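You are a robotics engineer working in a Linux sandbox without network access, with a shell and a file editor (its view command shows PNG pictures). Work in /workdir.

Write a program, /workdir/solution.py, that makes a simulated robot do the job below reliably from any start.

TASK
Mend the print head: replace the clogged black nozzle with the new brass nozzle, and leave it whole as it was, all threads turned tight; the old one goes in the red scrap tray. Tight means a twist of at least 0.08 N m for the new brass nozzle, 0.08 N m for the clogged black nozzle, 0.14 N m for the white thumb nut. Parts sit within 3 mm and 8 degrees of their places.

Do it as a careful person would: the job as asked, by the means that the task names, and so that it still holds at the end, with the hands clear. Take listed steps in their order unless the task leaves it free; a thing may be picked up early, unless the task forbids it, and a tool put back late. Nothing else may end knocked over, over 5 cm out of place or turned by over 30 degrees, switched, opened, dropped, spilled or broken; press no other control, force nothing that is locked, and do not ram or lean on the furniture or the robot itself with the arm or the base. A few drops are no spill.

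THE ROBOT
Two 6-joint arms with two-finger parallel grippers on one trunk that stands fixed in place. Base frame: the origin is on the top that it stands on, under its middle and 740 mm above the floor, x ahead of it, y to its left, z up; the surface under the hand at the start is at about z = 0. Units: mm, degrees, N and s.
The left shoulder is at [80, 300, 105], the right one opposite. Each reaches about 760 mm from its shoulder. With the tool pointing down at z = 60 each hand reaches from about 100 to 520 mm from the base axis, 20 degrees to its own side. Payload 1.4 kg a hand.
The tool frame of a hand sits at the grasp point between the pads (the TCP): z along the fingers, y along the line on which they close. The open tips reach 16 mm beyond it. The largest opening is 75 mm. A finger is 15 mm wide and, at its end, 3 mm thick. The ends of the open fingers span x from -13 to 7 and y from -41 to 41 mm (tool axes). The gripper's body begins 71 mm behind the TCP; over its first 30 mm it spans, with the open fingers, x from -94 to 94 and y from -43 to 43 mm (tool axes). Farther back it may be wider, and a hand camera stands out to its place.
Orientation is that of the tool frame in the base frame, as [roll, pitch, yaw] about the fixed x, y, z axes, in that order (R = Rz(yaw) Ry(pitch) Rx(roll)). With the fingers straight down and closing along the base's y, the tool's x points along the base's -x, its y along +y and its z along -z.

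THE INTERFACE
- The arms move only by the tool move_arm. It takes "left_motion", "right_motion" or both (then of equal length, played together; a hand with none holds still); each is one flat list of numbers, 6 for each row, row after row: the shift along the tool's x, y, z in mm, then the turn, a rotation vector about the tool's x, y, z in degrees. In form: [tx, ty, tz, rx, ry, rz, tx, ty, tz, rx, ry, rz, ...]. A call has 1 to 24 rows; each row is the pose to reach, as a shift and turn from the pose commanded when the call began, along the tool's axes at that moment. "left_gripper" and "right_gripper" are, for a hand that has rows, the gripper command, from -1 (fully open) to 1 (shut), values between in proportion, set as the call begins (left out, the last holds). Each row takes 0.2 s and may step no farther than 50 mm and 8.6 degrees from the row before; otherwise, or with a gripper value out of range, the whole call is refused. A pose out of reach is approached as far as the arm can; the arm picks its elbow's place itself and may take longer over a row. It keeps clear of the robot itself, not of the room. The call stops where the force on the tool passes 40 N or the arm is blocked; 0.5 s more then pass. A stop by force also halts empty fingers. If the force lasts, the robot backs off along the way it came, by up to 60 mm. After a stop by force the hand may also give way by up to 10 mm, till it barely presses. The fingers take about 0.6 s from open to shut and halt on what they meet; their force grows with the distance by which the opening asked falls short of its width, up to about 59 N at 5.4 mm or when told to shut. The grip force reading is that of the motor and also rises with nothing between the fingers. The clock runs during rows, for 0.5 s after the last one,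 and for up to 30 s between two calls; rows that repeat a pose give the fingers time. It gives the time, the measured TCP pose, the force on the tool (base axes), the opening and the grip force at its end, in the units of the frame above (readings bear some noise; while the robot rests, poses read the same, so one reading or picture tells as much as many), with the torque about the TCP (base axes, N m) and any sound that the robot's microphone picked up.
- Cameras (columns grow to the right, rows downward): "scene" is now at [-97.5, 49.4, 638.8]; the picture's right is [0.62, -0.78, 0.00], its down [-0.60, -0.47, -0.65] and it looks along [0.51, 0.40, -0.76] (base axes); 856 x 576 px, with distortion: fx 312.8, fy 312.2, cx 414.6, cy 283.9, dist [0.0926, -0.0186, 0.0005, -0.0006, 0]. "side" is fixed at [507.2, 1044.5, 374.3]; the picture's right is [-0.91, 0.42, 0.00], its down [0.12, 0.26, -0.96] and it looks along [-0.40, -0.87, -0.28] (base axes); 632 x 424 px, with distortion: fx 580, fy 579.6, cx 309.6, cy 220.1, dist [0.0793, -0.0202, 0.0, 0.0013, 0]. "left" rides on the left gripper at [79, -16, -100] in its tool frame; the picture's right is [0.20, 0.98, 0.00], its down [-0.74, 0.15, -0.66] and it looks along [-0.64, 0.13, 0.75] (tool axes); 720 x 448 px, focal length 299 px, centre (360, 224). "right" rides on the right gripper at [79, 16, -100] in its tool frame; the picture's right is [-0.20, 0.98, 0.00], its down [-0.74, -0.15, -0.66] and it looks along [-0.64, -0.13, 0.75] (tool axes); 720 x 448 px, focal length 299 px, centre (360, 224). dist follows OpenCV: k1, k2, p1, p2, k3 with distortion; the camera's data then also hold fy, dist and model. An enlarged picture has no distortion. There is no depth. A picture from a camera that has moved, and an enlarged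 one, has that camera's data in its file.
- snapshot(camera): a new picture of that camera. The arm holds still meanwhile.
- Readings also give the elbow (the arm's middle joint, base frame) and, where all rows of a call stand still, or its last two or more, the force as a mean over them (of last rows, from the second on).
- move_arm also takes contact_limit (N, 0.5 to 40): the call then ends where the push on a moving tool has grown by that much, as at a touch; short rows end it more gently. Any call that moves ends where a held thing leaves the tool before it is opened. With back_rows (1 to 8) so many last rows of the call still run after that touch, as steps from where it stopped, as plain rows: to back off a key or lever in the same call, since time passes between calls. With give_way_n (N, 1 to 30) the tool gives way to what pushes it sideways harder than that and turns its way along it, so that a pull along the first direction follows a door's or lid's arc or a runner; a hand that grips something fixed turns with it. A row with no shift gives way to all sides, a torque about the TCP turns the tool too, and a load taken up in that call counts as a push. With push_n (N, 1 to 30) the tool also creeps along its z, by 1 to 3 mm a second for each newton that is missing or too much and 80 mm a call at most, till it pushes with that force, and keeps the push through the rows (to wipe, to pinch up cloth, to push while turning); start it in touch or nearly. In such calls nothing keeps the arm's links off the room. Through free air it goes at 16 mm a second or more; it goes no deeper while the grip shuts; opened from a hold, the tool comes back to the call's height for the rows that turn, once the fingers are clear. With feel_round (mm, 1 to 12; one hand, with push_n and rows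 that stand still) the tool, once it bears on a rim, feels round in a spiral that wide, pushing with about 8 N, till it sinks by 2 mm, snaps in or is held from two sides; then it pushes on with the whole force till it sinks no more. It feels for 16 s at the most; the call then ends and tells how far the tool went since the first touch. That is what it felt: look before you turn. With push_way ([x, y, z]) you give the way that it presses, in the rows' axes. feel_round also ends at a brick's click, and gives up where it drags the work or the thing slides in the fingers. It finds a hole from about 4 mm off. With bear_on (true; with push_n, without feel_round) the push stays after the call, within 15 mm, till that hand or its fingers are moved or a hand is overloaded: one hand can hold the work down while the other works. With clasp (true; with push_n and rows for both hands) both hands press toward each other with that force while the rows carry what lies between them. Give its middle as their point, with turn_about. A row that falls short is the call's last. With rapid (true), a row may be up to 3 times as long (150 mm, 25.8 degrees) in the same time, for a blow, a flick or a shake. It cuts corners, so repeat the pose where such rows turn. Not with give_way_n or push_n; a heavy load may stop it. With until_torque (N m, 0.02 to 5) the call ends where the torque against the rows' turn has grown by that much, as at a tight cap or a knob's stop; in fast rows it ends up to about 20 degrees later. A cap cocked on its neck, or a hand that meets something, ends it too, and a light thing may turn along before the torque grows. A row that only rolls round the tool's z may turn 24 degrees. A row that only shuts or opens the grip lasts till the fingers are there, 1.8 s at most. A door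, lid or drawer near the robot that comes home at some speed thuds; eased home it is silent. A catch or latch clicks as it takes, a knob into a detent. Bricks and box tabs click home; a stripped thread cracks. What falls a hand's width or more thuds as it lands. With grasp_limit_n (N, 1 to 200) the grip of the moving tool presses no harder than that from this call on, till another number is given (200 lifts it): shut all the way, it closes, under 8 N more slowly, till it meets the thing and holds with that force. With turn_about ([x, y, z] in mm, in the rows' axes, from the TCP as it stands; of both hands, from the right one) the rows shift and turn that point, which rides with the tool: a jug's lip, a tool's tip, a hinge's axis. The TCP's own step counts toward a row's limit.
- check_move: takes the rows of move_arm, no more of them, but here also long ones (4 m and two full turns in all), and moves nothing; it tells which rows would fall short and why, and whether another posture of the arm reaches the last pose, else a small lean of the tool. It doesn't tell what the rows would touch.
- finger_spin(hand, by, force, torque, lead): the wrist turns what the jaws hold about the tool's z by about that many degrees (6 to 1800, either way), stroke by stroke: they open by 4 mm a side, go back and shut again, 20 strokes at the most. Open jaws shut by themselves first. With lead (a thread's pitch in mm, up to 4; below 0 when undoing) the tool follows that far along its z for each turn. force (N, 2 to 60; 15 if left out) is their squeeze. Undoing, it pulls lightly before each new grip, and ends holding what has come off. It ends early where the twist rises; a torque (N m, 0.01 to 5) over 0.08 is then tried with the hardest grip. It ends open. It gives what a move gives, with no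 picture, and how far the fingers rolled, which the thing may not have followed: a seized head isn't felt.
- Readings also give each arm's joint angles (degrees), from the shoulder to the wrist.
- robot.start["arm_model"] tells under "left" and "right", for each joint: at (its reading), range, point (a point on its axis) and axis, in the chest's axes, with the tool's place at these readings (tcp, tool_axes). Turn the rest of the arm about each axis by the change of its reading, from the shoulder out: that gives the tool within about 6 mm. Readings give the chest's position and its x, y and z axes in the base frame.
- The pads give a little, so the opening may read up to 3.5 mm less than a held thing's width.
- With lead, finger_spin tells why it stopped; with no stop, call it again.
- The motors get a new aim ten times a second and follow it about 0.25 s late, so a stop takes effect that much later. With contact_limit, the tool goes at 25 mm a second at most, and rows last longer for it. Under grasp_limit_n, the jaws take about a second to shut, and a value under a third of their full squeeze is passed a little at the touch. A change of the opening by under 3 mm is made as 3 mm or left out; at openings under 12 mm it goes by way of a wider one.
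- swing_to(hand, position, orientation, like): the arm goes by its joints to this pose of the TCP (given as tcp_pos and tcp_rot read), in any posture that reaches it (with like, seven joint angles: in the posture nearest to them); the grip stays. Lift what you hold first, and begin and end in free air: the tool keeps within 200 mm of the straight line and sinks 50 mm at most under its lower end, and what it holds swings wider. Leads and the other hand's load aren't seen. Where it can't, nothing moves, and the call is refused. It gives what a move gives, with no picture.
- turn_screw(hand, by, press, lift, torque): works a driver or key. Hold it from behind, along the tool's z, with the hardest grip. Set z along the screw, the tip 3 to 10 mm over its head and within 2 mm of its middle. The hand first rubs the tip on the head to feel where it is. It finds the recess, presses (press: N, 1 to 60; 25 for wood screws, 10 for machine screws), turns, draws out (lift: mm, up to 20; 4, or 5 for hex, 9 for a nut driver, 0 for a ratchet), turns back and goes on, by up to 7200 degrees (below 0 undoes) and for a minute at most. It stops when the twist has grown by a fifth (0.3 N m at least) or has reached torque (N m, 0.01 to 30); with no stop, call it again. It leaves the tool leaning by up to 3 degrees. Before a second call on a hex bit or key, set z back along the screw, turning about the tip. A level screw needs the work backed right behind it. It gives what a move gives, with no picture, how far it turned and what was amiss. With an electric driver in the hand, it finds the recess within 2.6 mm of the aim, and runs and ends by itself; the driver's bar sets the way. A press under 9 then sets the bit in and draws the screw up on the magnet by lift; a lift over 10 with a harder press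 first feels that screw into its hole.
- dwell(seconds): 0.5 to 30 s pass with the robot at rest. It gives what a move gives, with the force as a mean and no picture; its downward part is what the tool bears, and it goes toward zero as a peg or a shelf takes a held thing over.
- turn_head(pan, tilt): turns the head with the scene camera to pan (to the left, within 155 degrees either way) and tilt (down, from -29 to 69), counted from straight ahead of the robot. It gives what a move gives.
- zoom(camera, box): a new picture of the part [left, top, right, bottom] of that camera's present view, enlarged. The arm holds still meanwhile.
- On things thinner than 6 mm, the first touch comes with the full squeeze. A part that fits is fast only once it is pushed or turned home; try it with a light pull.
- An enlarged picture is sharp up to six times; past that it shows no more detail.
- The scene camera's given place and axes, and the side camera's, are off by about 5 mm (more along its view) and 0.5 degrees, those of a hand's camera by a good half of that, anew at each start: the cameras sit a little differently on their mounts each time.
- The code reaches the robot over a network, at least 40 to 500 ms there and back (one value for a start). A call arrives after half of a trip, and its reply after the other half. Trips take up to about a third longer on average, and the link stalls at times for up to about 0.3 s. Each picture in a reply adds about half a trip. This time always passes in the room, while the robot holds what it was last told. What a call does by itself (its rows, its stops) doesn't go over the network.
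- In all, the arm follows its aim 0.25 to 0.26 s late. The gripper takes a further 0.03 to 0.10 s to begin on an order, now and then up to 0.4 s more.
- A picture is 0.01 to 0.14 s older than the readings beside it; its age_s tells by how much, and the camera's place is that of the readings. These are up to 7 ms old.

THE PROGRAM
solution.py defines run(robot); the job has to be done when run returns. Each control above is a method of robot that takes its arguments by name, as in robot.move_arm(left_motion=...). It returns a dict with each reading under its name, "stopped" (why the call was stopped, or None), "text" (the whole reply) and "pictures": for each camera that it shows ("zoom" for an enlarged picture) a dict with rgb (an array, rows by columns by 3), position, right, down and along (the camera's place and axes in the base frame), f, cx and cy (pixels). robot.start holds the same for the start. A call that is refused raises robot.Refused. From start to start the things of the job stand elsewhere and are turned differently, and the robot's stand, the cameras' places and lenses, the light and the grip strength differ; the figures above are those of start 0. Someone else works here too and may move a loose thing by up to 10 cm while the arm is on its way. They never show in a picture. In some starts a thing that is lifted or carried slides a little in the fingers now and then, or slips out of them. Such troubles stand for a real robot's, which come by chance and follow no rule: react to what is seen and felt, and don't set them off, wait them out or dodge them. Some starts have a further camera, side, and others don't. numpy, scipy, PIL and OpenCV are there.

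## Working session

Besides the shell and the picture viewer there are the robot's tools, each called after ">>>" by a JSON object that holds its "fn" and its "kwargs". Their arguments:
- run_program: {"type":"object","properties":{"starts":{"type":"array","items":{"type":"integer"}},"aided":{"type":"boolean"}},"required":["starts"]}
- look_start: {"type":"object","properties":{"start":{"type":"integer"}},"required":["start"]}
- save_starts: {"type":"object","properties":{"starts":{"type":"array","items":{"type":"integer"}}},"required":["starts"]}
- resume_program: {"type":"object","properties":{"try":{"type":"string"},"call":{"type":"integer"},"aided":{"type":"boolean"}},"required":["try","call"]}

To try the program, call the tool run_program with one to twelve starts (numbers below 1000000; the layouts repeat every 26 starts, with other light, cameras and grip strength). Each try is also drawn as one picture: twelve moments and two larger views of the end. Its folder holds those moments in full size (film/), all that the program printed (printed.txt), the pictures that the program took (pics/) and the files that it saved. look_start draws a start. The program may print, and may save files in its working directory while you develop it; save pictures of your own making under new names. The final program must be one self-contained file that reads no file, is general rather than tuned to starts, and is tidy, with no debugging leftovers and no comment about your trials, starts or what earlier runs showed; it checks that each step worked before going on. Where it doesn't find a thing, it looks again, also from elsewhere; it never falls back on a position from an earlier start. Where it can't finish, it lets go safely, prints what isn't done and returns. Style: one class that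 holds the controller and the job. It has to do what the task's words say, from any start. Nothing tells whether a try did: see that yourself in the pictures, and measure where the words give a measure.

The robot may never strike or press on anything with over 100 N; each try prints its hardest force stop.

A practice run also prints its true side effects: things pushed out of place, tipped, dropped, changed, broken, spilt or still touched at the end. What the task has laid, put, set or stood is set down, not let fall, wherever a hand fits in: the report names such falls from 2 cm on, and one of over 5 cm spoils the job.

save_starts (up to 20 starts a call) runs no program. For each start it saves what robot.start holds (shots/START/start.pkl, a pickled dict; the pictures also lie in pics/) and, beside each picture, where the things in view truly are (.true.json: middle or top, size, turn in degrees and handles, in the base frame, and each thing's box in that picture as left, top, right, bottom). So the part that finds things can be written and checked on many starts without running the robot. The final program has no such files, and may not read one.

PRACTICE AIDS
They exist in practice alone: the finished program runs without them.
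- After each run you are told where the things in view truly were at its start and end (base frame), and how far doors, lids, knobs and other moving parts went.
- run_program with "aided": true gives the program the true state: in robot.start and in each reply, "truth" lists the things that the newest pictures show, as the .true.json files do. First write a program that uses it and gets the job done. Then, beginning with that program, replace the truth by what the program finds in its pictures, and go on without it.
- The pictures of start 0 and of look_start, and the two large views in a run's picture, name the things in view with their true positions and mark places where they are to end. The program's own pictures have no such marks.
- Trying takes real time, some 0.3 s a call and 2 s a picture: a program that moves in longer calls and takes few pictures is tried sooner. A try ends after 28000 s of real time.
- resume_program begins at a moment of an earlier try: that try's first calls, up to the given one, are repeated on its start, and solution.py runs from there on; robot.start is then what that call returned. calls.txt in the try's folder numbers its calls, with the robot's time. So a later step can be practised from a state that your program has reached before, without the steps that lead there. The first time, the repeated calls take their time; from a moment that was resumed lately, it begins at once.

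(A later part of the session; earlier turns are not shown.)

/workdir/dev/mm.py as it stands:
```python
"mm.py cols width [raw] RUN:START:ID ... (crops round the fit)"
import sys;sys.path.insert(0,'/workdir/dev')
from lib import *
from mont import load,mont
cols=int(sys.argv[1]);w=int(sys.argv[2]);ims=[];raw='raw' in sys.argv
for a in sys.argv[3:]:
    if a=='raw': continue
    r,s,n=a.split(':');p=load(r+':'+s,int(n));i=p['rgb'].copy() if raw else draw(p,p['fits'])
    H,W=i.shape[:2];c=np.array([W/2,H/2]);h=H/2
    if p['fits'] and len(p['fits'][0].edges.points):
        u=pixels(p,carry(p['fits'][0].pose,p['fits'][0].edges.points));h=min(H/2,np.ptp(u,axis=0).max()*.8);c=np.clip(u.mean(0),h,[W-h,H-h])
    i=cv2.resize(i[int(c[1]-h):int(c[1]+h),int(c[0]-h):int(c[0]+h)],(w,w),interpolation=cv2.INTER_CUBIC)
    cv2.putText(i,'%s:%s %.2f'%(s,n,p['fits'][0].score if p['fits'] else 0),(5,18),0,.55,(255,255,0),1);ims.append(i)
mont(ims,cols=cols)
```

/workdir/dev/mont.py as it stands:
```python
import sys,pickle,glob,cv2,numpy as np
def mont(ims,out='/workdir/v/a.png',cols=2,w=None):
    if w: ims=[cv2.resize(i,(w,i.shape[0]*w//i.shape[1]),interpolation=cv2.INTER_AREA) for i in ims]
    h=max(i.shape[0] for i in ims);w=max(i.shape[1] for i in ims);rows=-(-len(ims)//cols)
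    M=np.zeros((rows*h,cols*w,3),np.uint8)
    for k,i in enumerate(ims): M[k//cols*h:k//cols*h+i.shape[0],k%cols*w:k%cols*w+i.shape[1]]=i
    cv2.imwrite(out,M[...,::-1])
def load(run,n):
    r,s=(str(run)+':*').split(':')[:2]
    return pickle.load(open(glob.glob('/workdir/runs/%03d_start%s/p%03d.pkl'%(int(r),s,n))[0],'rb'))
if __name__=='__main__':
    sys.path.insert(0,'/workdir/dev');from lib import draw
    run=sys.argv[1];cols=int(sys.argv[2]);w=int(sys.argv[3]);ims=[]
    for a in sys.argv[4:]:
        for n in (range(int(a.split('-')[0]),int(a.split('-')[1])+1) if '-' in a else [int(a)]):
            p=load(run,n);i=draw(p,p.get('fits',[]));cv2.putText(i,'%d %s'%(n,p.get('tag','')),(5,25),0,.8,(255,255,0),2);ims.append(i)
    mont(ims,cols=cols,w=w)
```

View /workdir/runs/039_start156/film.png

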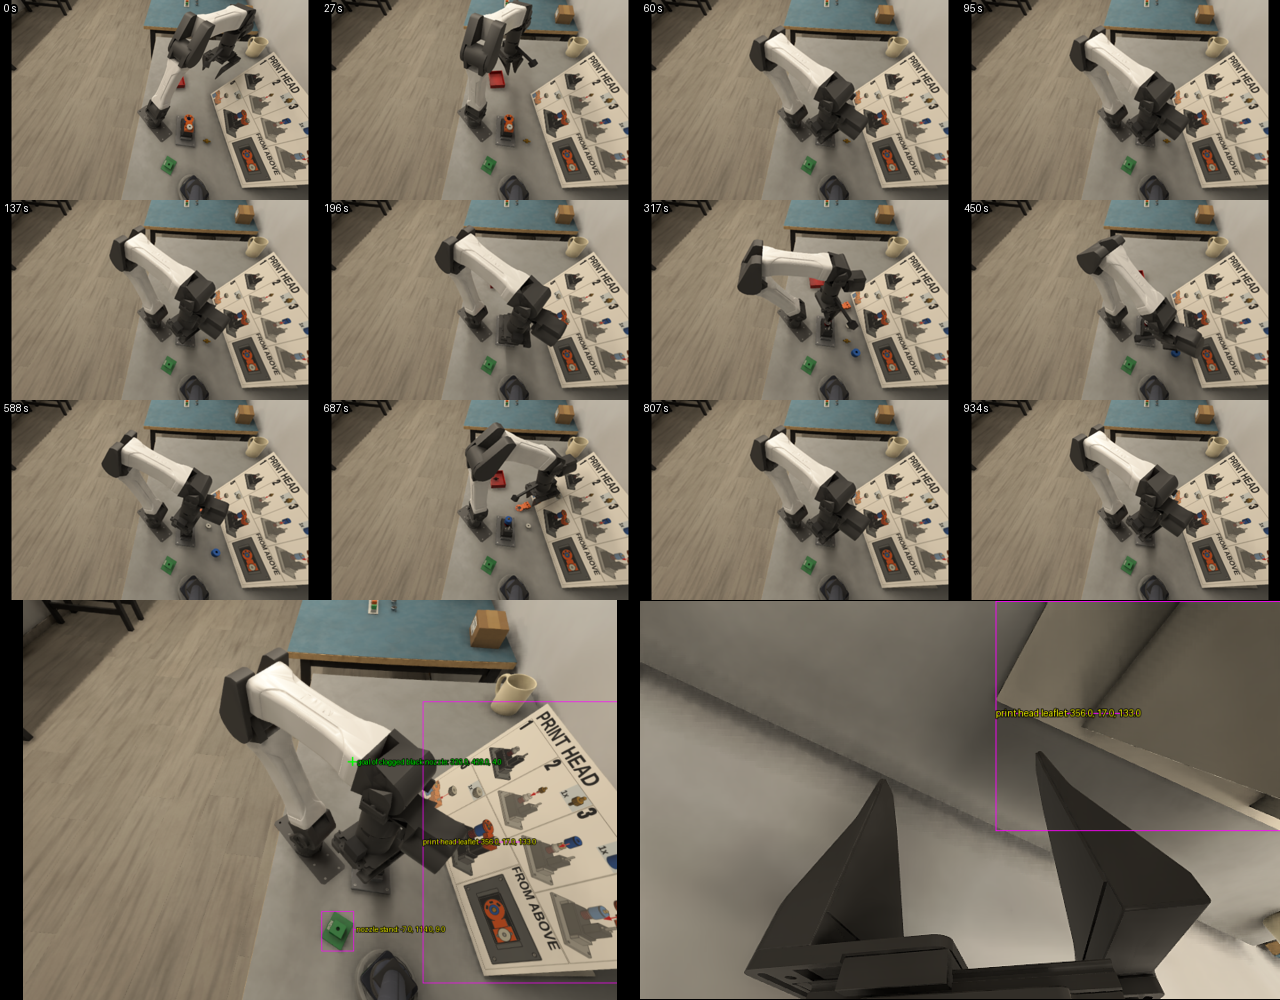

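```bash
cd /workdir; for r in runs/039_start*; do [ -f $r/log.txt ] && { echo -n "$r "; grep move_arm $r/log.txt | tail -1 | cut -c1-110; }; done; sed -n 303,392p runs/039_start156/log.txt | cut -c1-190
```

```text
runs/039_start156 #543 934s/1182 move_arm 6r  -> p [ 40.1   2.3 139.7] z [0. 0.] j6 -105 F [ 1.   2.5 -2.8] Tz 0.02 w 35.0 0.0
runs/039_start157 #506 887s/1117 move_arm 6r  -> p [ 38.4  -2.1 140.8] z [0.4 1.2] j6 -101 F [-3.5 -1.1 -4.3] Tz 0.07 w 34.9 0.0
runs/039_start158 #536 904s/1114 move_arm 6r  -> p [ 43.6   3.6 139. ] z [0.6 0.5] j6 -104 F [ 0.2  0.  -3.5] Tz 0.07 w 34.9 0.0
runs/039_start159 #479 859s/1087 move_arm 6r  -> p [ 39.9   1.8 141.3] z [0.1 0.4] j6 -103 F [-0.9 -1.  -2. ] Tz 0.05 w 34.8 0.2
runs/039_start160 #513 952s/1122 move_arm 6r  -> p [ 42.1  -0.2 141.1] z [ 0.3 -0.6] j6 -104 F [ 0.8  4.4 -2.9] Tz 0.05 w 34.8 0
runs/039_start167 #490 990s/1118 move_arm 6r  -> p [ 42.7   1.8 140.4] z [ 0.  -0.2] j6 -104 F [-0.6  2.  -3.4] Tz 0.04 w 34.8 0
runs/039_start169 #497 995s/1178 move_arm 6r  -> p [ 40.9   1.5 141.2] z [ 0.1 -0. ] j6 -104 F [ 1.4  2.4 -2.8] Tz -0.02 w 35.0 
runs/039_start175 #496 983s/1203 move_arm 6r  -> p [ 41.   -0.2 139.6] z [ 0.6 -0.1] j6 -104 F [-2.  -1.  -3.9] Tz 0.01 w 35.1 0
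runs/039_start176 #508 974s/1187 move_arm 6r  -> p [ 41.3   1.7 139.6] z [ 0.2 -0.3] j6 -104 F [ 0.2 -2.  -2.9] Tz 0.09 w 35.0 0
runs/039_start178 #494 932s/1131 move_arm 6r  -> p [ 43.3   2.3 139.4] z [ 0.8 -0.2] j6 -104 F [-2.1 -0.6 -3. ] Tz 0.05 w 35.0 0
runs/039_start180 #616 1186s/1397 move_arm 6r  -> p [ 45.5  -1.1 140.9] z [ 0.3 -0.8] j6 -104 F [-7.   0.3 -3.7] Tz 0.07 w 35.0 
>> pick_up new nozzle
#221 378s/519 move_arm 1r {'gripper': 0.15} -> p [-289.5  -63.    60.2] z [-5.9 36.3] j6 -74 F [ 2.7  2.7 -0.9] Tz -0.01 w 31.6 0.1
#222 386s/531 move_arm 24r  -> p [ 7.3 48.1 87.4] z [-5.9 20.7] j6 4 F [ 3.1 -2.1  1.7] Tz -0.09 w 31.6 0.1
#223 388s/533 move_arm 10r  -> p [67.4 81.1 59.8] z [-12.2  32.5] j6 22 F [ 1.3 -0.5  1.7] Tz -0.12 w 31.6 0.2
  pic 91 see_loose score 0.58 n 1015 surprise [-2.9  3.7 -5.   0.6  1.6  0.4]
#225 391s/537 move_arm 7r  -> p [62.7 84.7 44.4] z [-12.5  33.3] j6 21 F [ 0.9 -0.8  2.8] Tz 0.0 w 31.6 0.0
  pic 92 see_loose score 0.59 n 1056 surprise [-1.   0.9  0.9 -0.4  0.4  0.1]
#227 394s/542 move_arm 7r  -> p [64.3 82.6 42.8] z [-12.5  33. ] j6 22 F [1.1 1.  2. ] Tz -0.08 w 31.6 0.0
  pic 93 see_loose score 0.58 n 1058 surprise [-0.7 -0.1 -0.5 -0.1  0.4  0. ]
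#229 398s/547 move_arm 10r {'contact_limit': 12} -> p [57.5 82.5 21.2] z [-12.8  32.9] j6 21 F [-6.5  0.4  9.4] Tz 0.04 w 31.4 0.0
  pic 94 see_loose score 0.64 n 1051 surprise [ 0.5 -1.8 -3.2  2.   0.2 -0. ]
#231 400s/551 move_arm 2r {'contact_limit': 12} -> p [57.9 82.6 21.6] z [-12.5  33.2] j6 20 F [-2.7  5.7  6.2] Tz -0.06 w 31.4 0.0 stopped in row 2 (left hand): the force on the tool changed
  pic 95 see_loose score 0.65 n 1050 surprise [ 0.2  0.1 -0.4 -0.2  0.2  0. ]
#233 402s/557 move_arm 2r {'contact_limit': 12} -> p [57.6 82.7 21.7] z [-12.7  33. ] j6 20 F [-4.5  4.1  5.5] Tz 0.04 w 31.4 0.1 stopped in row 2 (left hand): the force on the tool changed 
  pic 96 see_loose score 0.62 n 1050 surprise [-0.1 -0.3  0.   0.3 -0.1 -0. ]
#235 404s/560 move_arm 1r  -> p [56.9 83.6 21.2] z [-10.8  32.7] j6 17 F [-8.5  1.2 14.8] Tz 0.02 w 31.4 0.0
#236 405s/560 move_arm 1r  -> p [57.3 84.  21.1] z [-10.9  32.7] j6 16 F [-7.8  8.3 15.8] Tz -0.13 w 31.4 0.0
#237 405s/561 move_arm 1r  -> p [56.9 84.2 21.3] z [-10.8  32.7] j6 16 F [-10.1   8.6  16. ] Tz -0.18 w 31.6 0.1
#238 408s/563 move_arm 1r {'grasp_limit_n': 30.0, 'gripper': 1.0} -> p [55.1 94.6 24.9] z [-12.   34.6] j6 17 F [-1.6  0.5  0.7] Tz -0.03 w 3.9 27.5
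!! install Mishap('the fingers did not shut on the new nozzle')
>> recover new nozzle
#239 408s/563 move_arm 1r {'gripper': 0.31} -> p [54.9 94.7 24.9] z [-12.   34.6] j6 17 F [-1.3  1.1 -1.1] Tz -0.02 w 26.0 0.0
#240 411s/565 move_arm 8r  -> p [67.4 95.2 59.9] z [-11.4  34.7] j6 19 F [ 2.2  2.1 -2.8] Tz -0.1 w 26.0 0.1
#241 412s/566 move_arm 1r {'gripper': -1.0} -> p [67.3 94.  59.7] z [-11.5  34.5] j6 19 F [ 0.7  3.8 -1.9] Tz -0.01 w 74.8 0.2
>> locate new nozzle
>> spot new nozzle
  pic 97 spot score 0.66 n 1038 at [51.7 88.8  9.2]
>> install new nozzle
CHECKPOINT install_243 call 243
>> fetch new nozzle
>> pick_up new nozzle
#244 419s/583 move_arm 1r {'gripper': 0.15} -> p [66.8 94.4 59.5] z [-11.6  34.5] j6 19 F [-0.6 -0.1  0.6] Tz -0.02 w 31.9 0.1
#245 420s/584 move_arm 3r  -> p [69.5 86.5 62.1] z [-11.5  34.3] j6 22 F [ 1.5 -1.5  0. ] Tz -0.12 w 31.9 0.1
  pic 98 see_loose score 0.54 n 1053 surprise [-1.1 -0.1  1.1  0.3  0.9  0. ]
#247 423s/587 move_arm 7r  -> p [56.6 77.1 43.8] z [-12.8  32.9] j6 20 F [ 1.3 -1.   2.6] Tz 0.0 w 31.9 0.1
  pic 99 see_loose score 0.59 n 1033 surprise [ 0.3  0.4 -1.3  0.3  0.4  0. ]
#249 426s/590 move_arm 7r  -> p [58.  80.7 44.5] z [-12.   33.2] j6 20 F [-2.1 -0.7  2.2] Tz 0.08 w 31.9 0.1
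  pic 100 see_loose score 0.58 n 1030 surprise [-0.1 -1.1  0.8 -0.5  0.2 -0. ]
#251 429s/593 move_arm 7r  -> p [59.6 78.1 41.5] z [-11.8  33. ] j6 20 F [0.  1.3 2. ] Tz -0.01 w 31.9 0.0
  pic 101 see_loose score 0.58 n 1062 surprise [-0.2  0.5 -0.1  0.2  0.2  0. ]
#253 432s/596 move_arm 10r {'contact_limit': 12} -> p [53.6 77.5 21. ] z [-12.   32.8] j6 19 F [-3.7  0.3  6.8] Tz 0.07 w 31.6 0.1
  pic 102 see_loose score 0.65 n 903 surprise [ 0.5 -0.9 -2.6  0.5  0.6  0. ]
#255 434s/600 move_arm 2r {'contact_limit': 12} -> p [53.8 77.8 21.4] z [-11.9  32.8] j6 18 F [-2.3  5.7  4.9] Tz -0.1 w 31.6 0.0 stopped in row 2 (left hand): the force on the tool changed 
  pic 103 see_loose score 0.62 n 919 surprise [ 0.4 -0.  -0.3  0.3  0.3  0. ]
#257 436s/603 move_arm 2r {'contact_limit': 12} -> p [53.7 77.9 21.7] z [-12.   32.9] j6 18 F [-2.7  4.4  3.5] Tz 0.0 w 31.6 0.1 stopped in row 2 (left hand): the force on the tool changed b
  pic 104 see_loose score 0.61 n 914 surprise [ 0.3 -0.1 -0.2 -0.2  0.4  0. ]
#259 438s/606 move_arm 1r  -> p [53.1 78.7 21.2] z [-11.1  32.2] j6 17 F [-9.9  5.2 16.5] Tz -0.04 w 31.6 0.0
#260 439s/606 move_arm 1r  -> p [53.2 78.2 20.2] z [-11.2  32.2] j6 17 F [-6.1  4.8 20.3] Tz 0.18 w 31.4 0.1
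#261 440s/607 move_arm 1r  -> p [52.8 78.2 19.6] z [-11.4  32.2] j6 17 F [-12.2   5.8  21.6] Tz -0.18 w 31.6 0.1
!! install Mishap('the fingers do not get round the new nozzle')
>> recover new nozzle
#262 442s/608 move_arm 9r  -> p [66.7 91.2 62.2] z [-11.   34.8] j6 20 F [ 2.3 -0.2 -3.8] Tz -0.13 w 31.9 0.1
#263 443s/609 move_arm 1r {'gripper': -1.0} -> p [65.8 90.2 61.8] z [-11.1  34.6] j6 20 F [ 0.7 -0.5  0.1] Tz -0.01 w 75.0 0.0
>> locate new nozzle
>> spot new nozzle
  pic 105 spot score 0.64 n 977 at [50.9 88.7  9. ]
>> install new nozzle
CHECKPOINT install_265 call 265
>> fetch new nozzle
>> pick_up new nozzle
#266 450s/622 move_arm 1r {'gripper': 0.15} -> p [65.9 90.6 62.1] z [-11.1  34.7] j6 20 F [ 0.2 -0.6  0. ] Tz 0.04 w 31.9 0.0
#267 454s/625 move_arm 15r  -> p [51.3 96.2 63.1] z [0.6 2.7] j6 11 F [-3.9  3.9 -2.5] Tz 0.09 w 31.9 0.1
  pic 106 see_loose score 0.58 n 1210 surprise [ 0.6 -0.2  2.4  1.  -0.4 -0.1]
#269 457s/629 move_arm 7r  -> p [50.1 86.4 44.6] z [ 0.1 -0.1] j6 10 F [0.5 0.5 2.8] Tz 0.01 w 31.9 0.1
  pic 107 see_loose score 0.61 n 1204 surprise [ 0.2  1.2 -0.2 -0.1  0.1  0. ]
#271 459s/632 move_arm 7r  -> p [50.4 85.8 41.7] z [ 0.1 -0.2] j6 10 F [ 0.  -0.4  2.9] Tz 0.01 w 31.9 0.1
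  pic 108 see_loose score 0.61 n 1202 surprise [ 0.3 -0.5  0.2 -0.6  0.1 -0. ]
#273 463s/635 move_arm 10r {'contact_limit': 12} -> p [51.7 86.9 17.1] z [ 0.1 -0.3] j6 10 F [ 0.8 -0.4  4.5] Tz -0.01 w 31.9 0.0
  pic 109 see_loose score 0.62 n 1192 surprise [ 0.4  0.8 -0.5  0.1  0.8  0. ]
#275 465s/638 move_arm 1r {'grasp_limit_n': 30.0, 'gripper': 1.0} -> p [52.3 86.5 17. ] z [ 0.4 -0.4] j6 10 F [-1.6  1.8  6.3] Tz -0.01 w 17.1 29.0
#276 467s/640 move_arm 9r  -> p [52.4 88.3 58.5] z [ 0.4 -0. ] j6 10 F [ 0.7 -0.5 -4. ] Tz -0.01 w 17.1 28.4
  pic 110 see_held score 0.55 n 982 moved [-0.1 -0.5  0.3 -0.1  0.4  0. ] rel [ 52.2  87.2 -34.   71.1  68.6]
>> lay_out new nozzle
>> park
CHECKPOINT park_277 call 277
>> set_down
#278 474s/651 move_arm 14r  -> p [ 40.2 104.2  62.8] z [-0.2  1. ] j6 -51 F [ 1.9 -2.4 -2.2] Tz 0.08 w 17.1 28.6
  pic 111 bare n 582 top [0.04 0.03]
  pic 112 see_held score 0.54 n 983 moved [ 0.5 -0.4 -0.3  1.   1.1  0. ] rel [ 40.4 104.2 -30.4 118.7  21.3]
#281 476s/655 move_arm 4r  -> p [ 42.1 102.8  29.3] z [-0.4  0.9] j6 -52 F [1.5 0.8 2. ] Tz 0.12 w 17.1 29.1
#282 478s/657 move_arm 8r {'contact_limit': 10} -> p [ 41.9 103.4  18.6] z [-0.4  1. ] j6 -52 F [ 1.1 -1.3  1.7] Tz 0.03 w 17.1 28.6
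#283 480s/658 move_arm 2r {'contact_limit': 10} -> p [ 42.4 103.8  17.5] z [-0.4  1.1] j6 -52 F [ 0.3 -2.1  8.9] Tz 0.07 w 17.1 28.9
#284 480s/659 move_arm 2r {'contact_limit': 10} -> p [ 42.3 103.7  17.4] z [-0.5  1.1] j6 -52 F [ 0.6 -2.9 10.8] Tz 0.05 w 17.1 28.9
#285 482s/660 move_arm 3r  -> p [ 42.3 103.5  18. ] z [-0.4  1.2] j6 -52 F [ 1.7 -4.3  0.4] Tz 0.07 w 17.1 28.5
#286 483s/661 move_arm 1r {'gripper': 0.22} -> p [ 42.  106.6  18.2] z [-0.6  1.8] j6 -52 F [ 1.4 -0.1  1. ] Tz 0.01 w 28.8 0.1
#287 485s/663 move_arm 9r  -> p [ 42.6 105.1  60.6] z [-0.9  1.4] j6 -52 F [ 0.7  0.4 -4.1] Tz -0.01 w 29.1 0.0
  pic 113 see_loose score 0.64 n 1210 surprise [-0.2 -0.1  0.9  0.5  0.4 -0. ]
>> pick_up new nozzle
#289 488s/666 move_arm 1r {'gripper': 0.15} -> p [ 41.8 103.9  61.5] z [-0.9  1.3] j6 -52 F [ 2.8 -3.1 -1.6] Tz 0.0 w 31.9 0.0
#290 490s/667 move_arm 10r  -> p [ 33.7 103.8  61. ] z [34.4 13.1] j6 -74 F [ 3.1 -3.2  1.2] Tz 0.05 w 31.9 0.2
```

```bash
cd /workdir; grep -n -B14 -A14 "!! install Mishap('the new nozzle is not seen" runs/039_start158/log.txt | cut -c1-200; echo ------; grep -n -B12 -A22 "!! install Mishap('the thumb nut is no" runs/039_start180/log.txt | cut -c1-170
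```

```text
316-  pic 88 see_loose score 0.60 n 1223 surprise [ 1.2  3.2 -2.9  2.5  0.3  0.3]
317-#234 391s/486 move_arm 7r  -> p [ -4.4 -86.5  42.9] z [0.5 9.4] j6 -95 F [-0.1  1.   2.4] Tz -0.02 w 31.7 0.1
318-  pic 89 see_loose score 0.58 n 1220 surprise [ 0.3 -0.  -0.2 -0.6  0.1  0.1]
319-#236 394s/491 move_arm 7r  -> p [ -3.  -87.1  42.6] z [1.2 9.5] j6 -95 F [ 0.3 -1.5  2.5] Tz -0.06 w 31.7 0.1
320-  pic 90 see_loose score 0.59 n 1220 surprise [ 0.3  0.2  0.7 -0.1  0.   0.1]
321-#238 397s/495 move_arm 7r  -> p [ -3.3 -86.8  42.3] z [1.4 9.5] j6 -94 F [0.  1.3 2.1] Tz -0.07 w 31.7 0.1
322-  pic 91 see_loose score 0.59 n 1217 surprise [-0.1 -0.2 -0.5  0.3  0.  -0. ]
323-#240 400s/499 move_arm 7r  -> p [ -2.8 -86.   43.3] z [ 1.4 10. ] j6 -94 F [0.6 2.4 2.5] Tz -0.07 w 31.7 0.1
324-  pic 92 see_loose score 0.58 n 1216 surprise [-0.1  0.1 -0.3 -0.   0.  -0. ]
325-#242 403s/504 move_arm 11r {'contact_limit': 12} -> p [ -3.8 -86.3  17.5] z [ 1.3 10. ] j6 -94 F [0.  0.5 3.2] Tz -0.02 w 31.7 0.1
326-  pic 93 see_loose score 0.58 n 1212 surprise [ 0.3  0.4  0.4 -0.2  0.   0.1]
327-#244 406s/510 move_arm 1r {'grasp_limit_n': 30.0, 'gripper': 1.0} -> p [ -1.9 -85.9  17.7] z [ 1.4 10. ] j6 -94 F [-1.7  2.2  2.2] Tz -0.01 w 16.9 28.7
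328-#245 408s/513 move_arm 9r  -> p [ -0.9 -85.8  59.8] z [ 1.5 10. ] j6 -94 F [-0.8  0.  -4.2] Tz 0.0 w 18.0 0.0
329-  pic 94 see_held score 0.19 n 1041 moved [-2.   0.3 -0.3 -0.2 -0.7 -0. ] rel [ -2.  -85.3 -32.  -64.1  71.6]
330:!! install Mishap('the new nozzle is not seen in the fingers')
331->> recover new nozzle
332-#247 410s/519 move_arm 6r  -> p [ -1.2 -85.3  61.2] z [ 1.7 10. ] j6 -94 F [ 1.3 -1.4 -0.7] Tz 0.04 w 0.4 0.1 stopped in row 1 (right hand): the held thing left the tool; the commanded pose is now
333-!! recover Mishap('the new nozzle slipped out of the fingers')
334->> recover new nozzle
335-#248 412s/520 move_arm 6r  -> p [  0.1 -85.3  84.9] z [ 1.8 10. ] j6 -94 F [-0.6  0.3 -2.5] Tz 0.0 w 0.4 0.1
336-#249 413s/521 move_arm 1r {'gripper': -1.0} -> p [ -0.  -86.1  86.1] z [ 1.9 10. ] j6 -94 F [ 1.4 -1.5 -1.3] Tz -0.04 w 74.9 0.2
337->> locate new nozzle
338->> spot new nozzle
339-  pic 95 spot score 0.73 n 1214 at [  4.2 -88.8   7.4]
340->> install new nozzle
341-CHECKPOINT install_251 call 251
342->> fetch new nozzle
343->> pick_up new nozzle
344-#252 420s/536 move_arm 1r {'gripper': 0.15} -> p [ -0.4 -86.   86.4] z [ 2. 10.] j6 -94 F [ 2.4 -2.6  1.9] Tz -0.01 w 31.7 0.1
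------
636-#460 879s/1066 move_arm 14r {'rapid': True} -> p [ 38.1  -2.1 120.8] z [-0.4 -0.1] j6 102 F [6.3 1.1 2.3] Tz -0.07 w 35.0 0.1
637-  pic 230 see_head score 0.62 n 587 surprise [ 0.1 -0.4  0.3 -0.1 -0.   0.1]
638-  pic 231 see_fitted score 0.78 n 724 at [ 42.2  -0.  111.2]
639-#462 880s/1068 move_arm 1r  -> p [ 41.9  -3.4 120.1] z [ 0.2 -0. ] j6 106 F [6.9 2.4 0.9] Tz -0.07 w 35.0 0.1
640-#463 881s/1069 move_arm 1r  -> p [ 42.1  -1.  119.8] z [0.1 0.1] j6 106 F [8.4 0.5 0.9] Tz 0.06 w 35.0 0.1
641-#464 883s/1070 move_arm 1r {'grasp_limit_n': 30.0, 'gripper': 1.0} -> p [ 42.1  -1.1 119.8] z [0.1 0.1] j6 106 F [-1.9 -0.5 -0.5] Tz 0.04 w 21.1 28.9
642-#465 887s/1076 move_arm 18r {'rapid': True} -> p [ 41.9   4.6 122.2] z [-0.1  0.1] j6 -102 F [ 4.4 -1.6  5. ] Tz 0.08 w 21.1 29.2
643->> stroke thumb nut 1.83 -1.83 30.0
644-#466 888s/1077 move_arm 1r {'gripper': 0.07} -> p [ 43.6   0.9 121.8] z [ 0.2 -0.5] j6 -104 F [ 2.7 -0.7  2.9] Tz 0.04 w 35.0 0.1
645-#467 892s/1081 move_arm 14r {'rapid': True} -> p [ 38.2  -1.3 120.4] z [-0.3 -0.1] j6 103 F [7.3 1.1 2.8] Tz -0.02 w 35.0 0.1
646-  pic 232 see_head score 0.63 n 594 surprise [ 0.4  0.2 -1.   0.1 -0.   0. ]
647-  pic 233 see_fitted score 0.12 n 724 at [ 41.9   0.  110.5]
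648:!! install Mishap('the thumb nut is no longer as it was')
649->> recover thumb nut
650-#469 894s/1084 move_arm 5r  -> p [ 41.2  -5.7 144.2] z [ 0.5 -1.1] j6 106 F [-2.   1.7 -3.2] Tz -0.06 w 35.0 0.3
651-#470 896s/1085 move_arm 1r {'gripper': -0.6} -> p [ 41.2  -4.3 144.3] z [ 0.4 -1. ] j6 106 F [ 3.2 -0.1  0.4] Tz -0.02 w 60.1 0.2
652->> look_at 150.0
653-#471 898s/1086 move_arm 5r  -> p [ 41.  -15.4 149.9] z [ -6.8 -13. ] j6 96 F [ 0.6 -0.2  1.8] Tz 0.05 w 60.1 0.0
654-  pic 234 see_head score 0.58 n 533 surprise [ 2.1  0.5 -0.7  0.  -0.2  0.1]
655-  pic 235 see_fitted score 0.17 n 723 at [ 42.   0. 113.]
656-#473 900s/1088 move_arm 1r {'gripper': -1.0} -> p [ 39.3 -16.8 150.3] z [ -7.2 -13.4] j6 96 F [ 4.  -1.1  2.7] Tz 0.06 w 75.0 0.2
657->> locate thumb nut
658->> spot thumb nut
659-  pic 236 spot score 0.77 n 426 at [  5.1   9.5 109.2]
660->> install thumb nut
661-CHECKPOINT install_475 call 475
662->> fetch thumb nut
663->> pick_up thumb nut
664-#476 908s/1100 move_arm 1r {'gripper': 0.04} -> p [ 39.9 -16.7 150.4] z [ -7.1 -13.4] j6 96 F [-6.2 -2.8 -2.7] Tz 0.08 w 36.0 0.1
665-#477 912s/1103 move_arm 17r  -> p [ -7.6  14.5 141.3] z [41.3  4.9] j6 88 F [ 4.6 -2.8  2.9] Tz 0.01 w 36.0 0.0
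666-  pic 237 see_loose score 0.49 n 713 surprise [-1.4  1.5  1.3  0.2 -0.2  0.3]
667-#479 916s/1106 move_arm 7r  -> p [-10.1  16.7 142.6] z [41.8  4.3] j6 87 F [ 1.1 -0.6  3.3] Tz -0.07 w 36.0 0.1
668-  pic 238 see_loose score 0.42 n 689 surprise [-0.1  0.4  0.1  0.5 -0.1  0. ]
669-#481 919s/1109 move_arm 7r  -> p [ -9.9  14.8 141.7] z [42.   3.8] j6 87 F [-0.1  0.3  2.7] Tz 0.0 w 36.0 0.0
670-  pic 239 see_loose score 0.45 n 684 surprise [-0.1  0.2  0.8  0.2 -0.2  0. ]
```

```bash
cd /workdir; sed -n 596,636p runs/039_start180/log.txt | cut -c1-170; sed -n 671,715p runs/039_start180/log.txt | cut -c1-170; python3 dev/mm.py 3 1400 039:180:227 039:180:229 039:180:231 039:180:233 039:180:235 039:180:236
```

```text
  pic 212 see_head score 0.70 n 489 surprise [ 0.5  0.2  0.   0.  -0.1  0. ]
  pic 213 see_held score 0.73 n 613 moved [ 0.6 -0.2 -0.4  0.3 -6.3 -0. ] rel [ 0.1 -0.5  4.2  0.9 -2.9]
#434 827s/1024 move_arm 1r {'gripper': 0.17} -> p [ 41.5   0.1 117.3] z [-2.6 -1.6] j6 -100 F [ 6.8 -1.7  2.5] Tz -0.08 w 31.0 0.1
#435 829s/1025 move_arm 6r  -> p [ 43.5  -2.7 143.3] z [-1.9 -2.4] j6 -100 F [-8.1  2.1 -4.1] Tz -0.07 w 31.0 0.0
  pic 214 see_head score 0.69 n 516 surprise [-0.3 -0.3 -0.1 -0.  -0.  -0. ]
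  pic 215 see_fitted score 0.68 n 758 at [ 42.3  -0.3 111. ]
>> tighten thumb nut
CHECKPOINT tighten_436 call 436
#437 831s/1028 move_arm 1r {'gripper': 0.07} -> p [ 43.2  -2.1 143.5] z [-2.  -2.4] j6 -100 F [2.2 1.  1.6] Tz 0.0 w 35.0 0.0
#438 837s/1031 move_arm 24r  -> p [  9.8  17.1 160.2] z [ 5.4 -4.4] j6 14 F [ 5.2 -1.2  1. ] Tz -0.08 w 35.0 0.0
#439 842s/1034 move_arm 22r  -> p [ 40.   -2.4 145.5] z [-0.  -0.2] j6 105 F [-0.2 -0.3  2.3] Tz -0.06 w 35.0 0.0
  pic 216 see_head score 0.62 n 588 surprise [ 1.1  1.3 -0.7  0.2 -0.1  0.1]
  pic 217 see_fitted score 0.82 n 723 at [ 42.4  -0.1 111.2]
#441 845s/1037 move_arm 7r  -> p [ 38.5   0.2 145.1] z [-0.9  0.5] j6 105 F [2.8 0.8 3.1] Tz 0.02 w 35.0 0.1
  pic 218 see_head score 0.61 n 577 surprise [-0.8 -0.7 -0.  -0.1  0.1 -0.1]
  pic 219 see_fitted score 0.81 n 722 at [ 42.1  -0.1 111.2]
#443 848s/1039 move_arm 7r  -> p [ 41.1  -1.5 145.1] z [-0.2  0.1] j6 105 F [3.9 1.  1.9] Tz 0.02 w 35.0 0.0
  pic 220 see_head score 0.62 n 583 surprise [ 0.1 -0.1  0.1 -0.  -0.  -0.1]
  pic 221 see_fitted score 0.80 n 753 at [ 42.2  -0.2 111.2]
#445 852s/1042 move_arm 10r {'contact_limit': 12} -> p [ 40.6  -1.7 119.1] z [-0.4  0.2] j6 105 F [8.4 0.5 2.3] Tz 0.01 w 35.0 0.1
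  pic 222 see_head score 0.62 n 585 surprise [ 0.4 -0.2  0.2 -0.  -0.1  0. ]
  pic 223 see_fitted score 0.75 n 787 at [ 42.   -0.  111.2]
#447 854s/1044 move_arm 1r {'contact_limit': 12} -> p [ 41.2  -1.6 119.3] z [-0.1 -0.1] j6 105 F [ 2.9  0.4 -2. ] Tz 0.01 w 35.0 0.1
  pic 224 see_head score 0.63 n 587 surprise [ 0.1  0.4  0.   0.  -0.   0. ]
  pic 225 see_fitted score 0.75 n 787 at [ 42.    0.  111.2]
#449 855s/1046 move_arm 1r {'contact_limit': 12} -> p [ 42.4  -3.4 121.6] z [ 0.2 -0.5] j6 105 F [-1.7 -0.2 -2.2] Tz -0.03 w 35.0 0.0
  pic 226 see_head score 0.61 n 587 surprise [-0.1  0.2 -0.   0.   0.  -0. ]
  pic 227 see_fitted score 0.75 n 787 at [ 41.9  -0.  111.3]
#451 857s/1048 move_arm 1r  -> p [ 40.6  -1.3 121.4] z [-0.2  0.1] j6 105 F [-4.4  1.3 -3.7] Tz 0.07 w 35.0 0.0
#452 862s/1051 move_arm 18r {'rapid': True} -> p [ 43.4   4.1 119.3] z [-0.1  0.3] j6 -103 F [ 7.6 -1.   1.7] Tz 0.08 w 35.0 0.1
>> stroke thumb nut 1.83 -1.83 30.0
#453 862s/1052 move_arm 1r {'gripper': 0.07} -> p [ 44.6   1.6 119.4] z [0.1 0.1] j6 -105 F [ 5.7 -2.4  0.8] Tz 0.07 w 35.0 0.0
#454 866s/1054 move_arm 14r {'rapid': True} -> p [ 40.   -1.1 120.3] z [0.  0.1] j6 103 F [6.8 0.8 2.3] Tz -0.02 w 35.0 0.1
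  pic 228 see_head score 0.63 n 584 surprise [-0.4 -0.6 -0.1 -0.1  0.  -0. ]
  pic 229 see_fitted score 0.77 n 725 at [ 42.1  -0.  111.3]
#456 868s/1057 move_arm 1r  -> p [ 41.9  -2.2 119.7] z [ 0.1 -0.2] j6 105 F [7.4 0.8 1.6] Tz -0.02 w 35.0 0.0
#457 870s/1058 move_arm 1r {'grasp_limit_n': 30.0, 'gripper': 1.0} -> p [ 41.2  -2.9 120.6] z [ 0.  -0.2] j6 105 F [3.9 1.3 1.3] Tz -0.08 w 21.1 29.2
#458 874s/1063 move_arm 18r {'rapid': True} -> p [ 44.5   3.3 122.2] z [0.4 0.1] j6 -103 F [ 6.1 -1.2  2.7] Tz 0.06 w 21.1 28.6
>> stroke thumb nut 1.83 -1.83 30.0
#459 875s/1064 move_arm 1r {'gripper': 0.07} -> p [ 45.4   0.7 122. ] z [ 0.4 -0. ] j6 -105 F [ 0.4 -0.5  0.5] Tz 0.05 w 35.0 0.1
#460 879s/1066 move_arm 14r {'rapid': True} -> p [ 38.1  -2.1 120.8] z [-0.4 -0.1] j6 102 F [6.3 1.1 2.3] Tz -0.07 w 35.0 0.1
#483 923s/1112 move_arm 11r {'contact_limit': 12} -> p [ -7.5   9.  117.8] z [42.   3.8] j6 87 F [ 0.  -0.1  2.8] Tz 0.0 w 36.0 0.1
  pic 240 see_loose score 0.58 n 570 surprise [ 0.7 -0.4 -1.9 -1.1  0.5 -0.2]
#485 926s/1115 move_arm 1r {'grasp_limit_n': 30.0, 'gripper': 1.0} -> p [ -7.7   8.4 117.6] z [42.   3.7] j6 87 F [-3.1  3.7 -0.7] Tz -0.02 w 21.1 29.2
#486 928s/1118 move_arm 6r  -> p [ -9.2  11.2 140.2] z [42.1  3.3] j6 87 F [ 1.1  0.3 -3.3] Tz -0.01 w 21.1 28.8
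  pic 241 see_held score 0.54 n 537 moved [ 0.3 -0.2 -0.  -0.3  0.5 -0. ] rel [-37.3  13.3  24.6 112.5   4.3]
>> lay_out thumb nut
>> park
CHECKPOINT park_487 call 487
>> set_down
#488 936s/1130 move_arm 24r  -> p [-84.8  26.3 100.6] z [30.2  6.4] j6 1 F [-1.6  2.6  1.6] Tz 0.05 w 21.1 29.1
#489 940s/1135 move_arm 14r  -> p [-107.2   32.7   61.4] z [30.1 21. ] j6 -47 F [-0.8  3.2  1.3] Tz 0.03 w 21.1 29.2
  pic 242 bare n 136 top [0.06 0.05]
  pic 243 see_held score 0.71 n 580 moved [ 0.6 -0.3 -1.4  0.   4.3  0. ] rel [-140.9   38.9  -59.4   -3.2    8.7]
#492 943s/1140 move_arm 3r  -> p [-107.3   34.3   36. ] z [30.1 21.6] j6 -47 F [0.1 1.1 1.9] Tz 0.01 w 21.1 28.7
#493 945s/1143 move_arm 9r {'contact_limit': 10} -> p [-107.2   33.2   23.7] z [30.  21.5] j6 -47 F [-1.6  1.9  2.2] Tz 0.03 w 21.1 29.8
#494 946s/1144 move_arm 2r {'contact_limit': 10} -> p [-107.6   33.1   21.2] z [30.2 21.5] j6 -47 F [ 0.2 -0.5  6.3] Tz 0.11 w 21.1 29.7
#495 948s/1145 move_arm 2r {'contact_limit': 10} -> p [-106.9   33.5   21.1] z [30.5 21.7] j6 -47 F [-1.  -0.4  6.8] Tz 0.06 w 21.1 29.3
#496 949s/1147 move_arm 4r  -> p [-106.7   32.9   21.7] z [30.5 21.6] j6 -47 F [-1.9  0.4 -1.5] Tz 0.0 w 21.1 28.9
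#497 950s/1148 move_arm 1r {'gripper': 0.12} -> p [-107.6   32.8   21. ] z [30.1 21.7] j6 -47 F [-1.4 -0.1 -3. ] Tz 0.04 w 32.9 0.0
#498 953s/1149 move_arm 9r  -> p [-108.    31.    58.9] z [30.  21.1] j6 -48 F [ 0.9 -0.1 -3.5] Tz -0.01 w 32.9 0.1
>> locate thumb nut
>> spot thumb nut
  pic 244 spot score 0.26 n 784 at [-242.5   24.2   38.1]
  pic 245 spot score 0.82 n 544 at [-99.4  38.5   9.3]
>> pick_up thumb nut
#502 965s/1167 move_arm 1r {'gripper': 0.04} -> p [-107.7   31.1   60.4] z [29.9 21. ] j6 -47 F [ 1.7 -3.2 -2.2] Tz 0.05 w 36.0 0.1
#503 968s/1169 move_arm 10r  -> p [-99.   36.6  61.4] z [ 0.1 -0.1] j6 -81 F [ 3.6 -4.2  1.1] Tz 0.09 w 36.0 0.0
  pic 246 see_loose score 0.80 n 765 surprise [ 1.6 -0.4 -0.4  0.4  0.1 -0. ]
#505 971s/1171 move_arm 7r  -> p [-100.5   34.9   43.7] z [-0.  -0.3] j6 -82 F [0.  0.3 3. ] Tz 0.0 w 36.0 0.0
  pic 247 see_loose score 0.74 n 765 surprise [-0.9 -0.8 -0.5  0.1  0.2 -0. ]
#507 975s/1174 move_arm 11r {'contact_limit': 12} -> p [-100.5   34.4   18.7] z [ 0.  -0.4] j6 -82 F [-0.1 -0.5  3.2] Tz 0.01 w 36.0 0.1
  pic 248 see_loose score 0.69 n 796 surprise [ 0.2  0.3 -0.1 -0.1  0.2  0. ]
#509 978s/1177 move_arm 1r {'grasp_limit_n': 30.0, 'gripper': 1.0} -> p [-100.6   34.4   17.1] z [ 0.1 -0.4] j6 -82 F [ 2.5 -0.9  3.1] Tz -0.03 w 21.1 29.2
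#510 980s/1180 move_arm 9r  -> p [-100.2   32.6   59.2] z [ 0.  -0.8] j6 -82 F [ 0.4 -0.2 -4.2] Tz 0.0 w 21.1 28.8
  pic 249 see_held score 0.65 n 598 moved [-0.5 -0.3 -0.8  0.2 -2.2  0. ] rel [-141.8   33.4  -56.4   -0.    -2.1]
>> put_on thumb nut
CHECKPOINT put_on_511 call 511
#512 985s/1185 move_arm 15r  -> p [ 41.3  -0.5 137.6] z [-1.5 -2.2] j6 -89 F [-7.6  1.  -3.5] Tz -0.04 w 21.1 29.3
  pic 250 see_head score 0.69 n 570 surprise [ 0.5  0.9 -0.4  0.2  0.   0.3]
  pic 251 see_held score 0.78 n 650 moved [ 0.3 -0.3  0.2  0.2 -3.2  0. ] rel [-0.1 -0.1 22.7 -0.5 -0.9]
#514 988s/1190 move_arm 7r  -> p [ 40.2   1.7 129.3] z [-3.  -1.6] j6 -89 F [ 0.9 -0.5  2.3] Tz 0.01 w 21.1 28.9
  pic 252 see_head score 0.66 n 558 surprise [-0.8 -0.9  0.3 -0.1  0.1 -0.1]
  pic 253 see_held score 0.74 n 648 moved [ 0.  -0.3 -0.2  0.1 -3.  -0. ] rel [-0.3  2.5 13.4  0.7  0.4]
#516 992s/1196 move_arm 7r  -> p [ 40.3  -0.2 124.4] z [-2.7 -1.7] j6 -89 F [7.1 0.5 2.5] Tz 0.05 w 21.1 29.5
  pic 254 see_head score 0.65 n 551 surprise [-0.6 -0.3  0.6 -0.  -0.  -0.1]
```

View /workdir/v/a.png

```text
read_image /workdir/v/a.png failed: ret.returncode=1, ret.stderr=b'convert: the picture is 4200x2800 pixels; each side may be at most 4096\n'
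```

```bash
cd /workdir; python3 dev/mm.py 3 460 039:180:227 039:180:229 039:180:231 039:180:233 039:180:235 039:180:236
```

```text
(no output)
```

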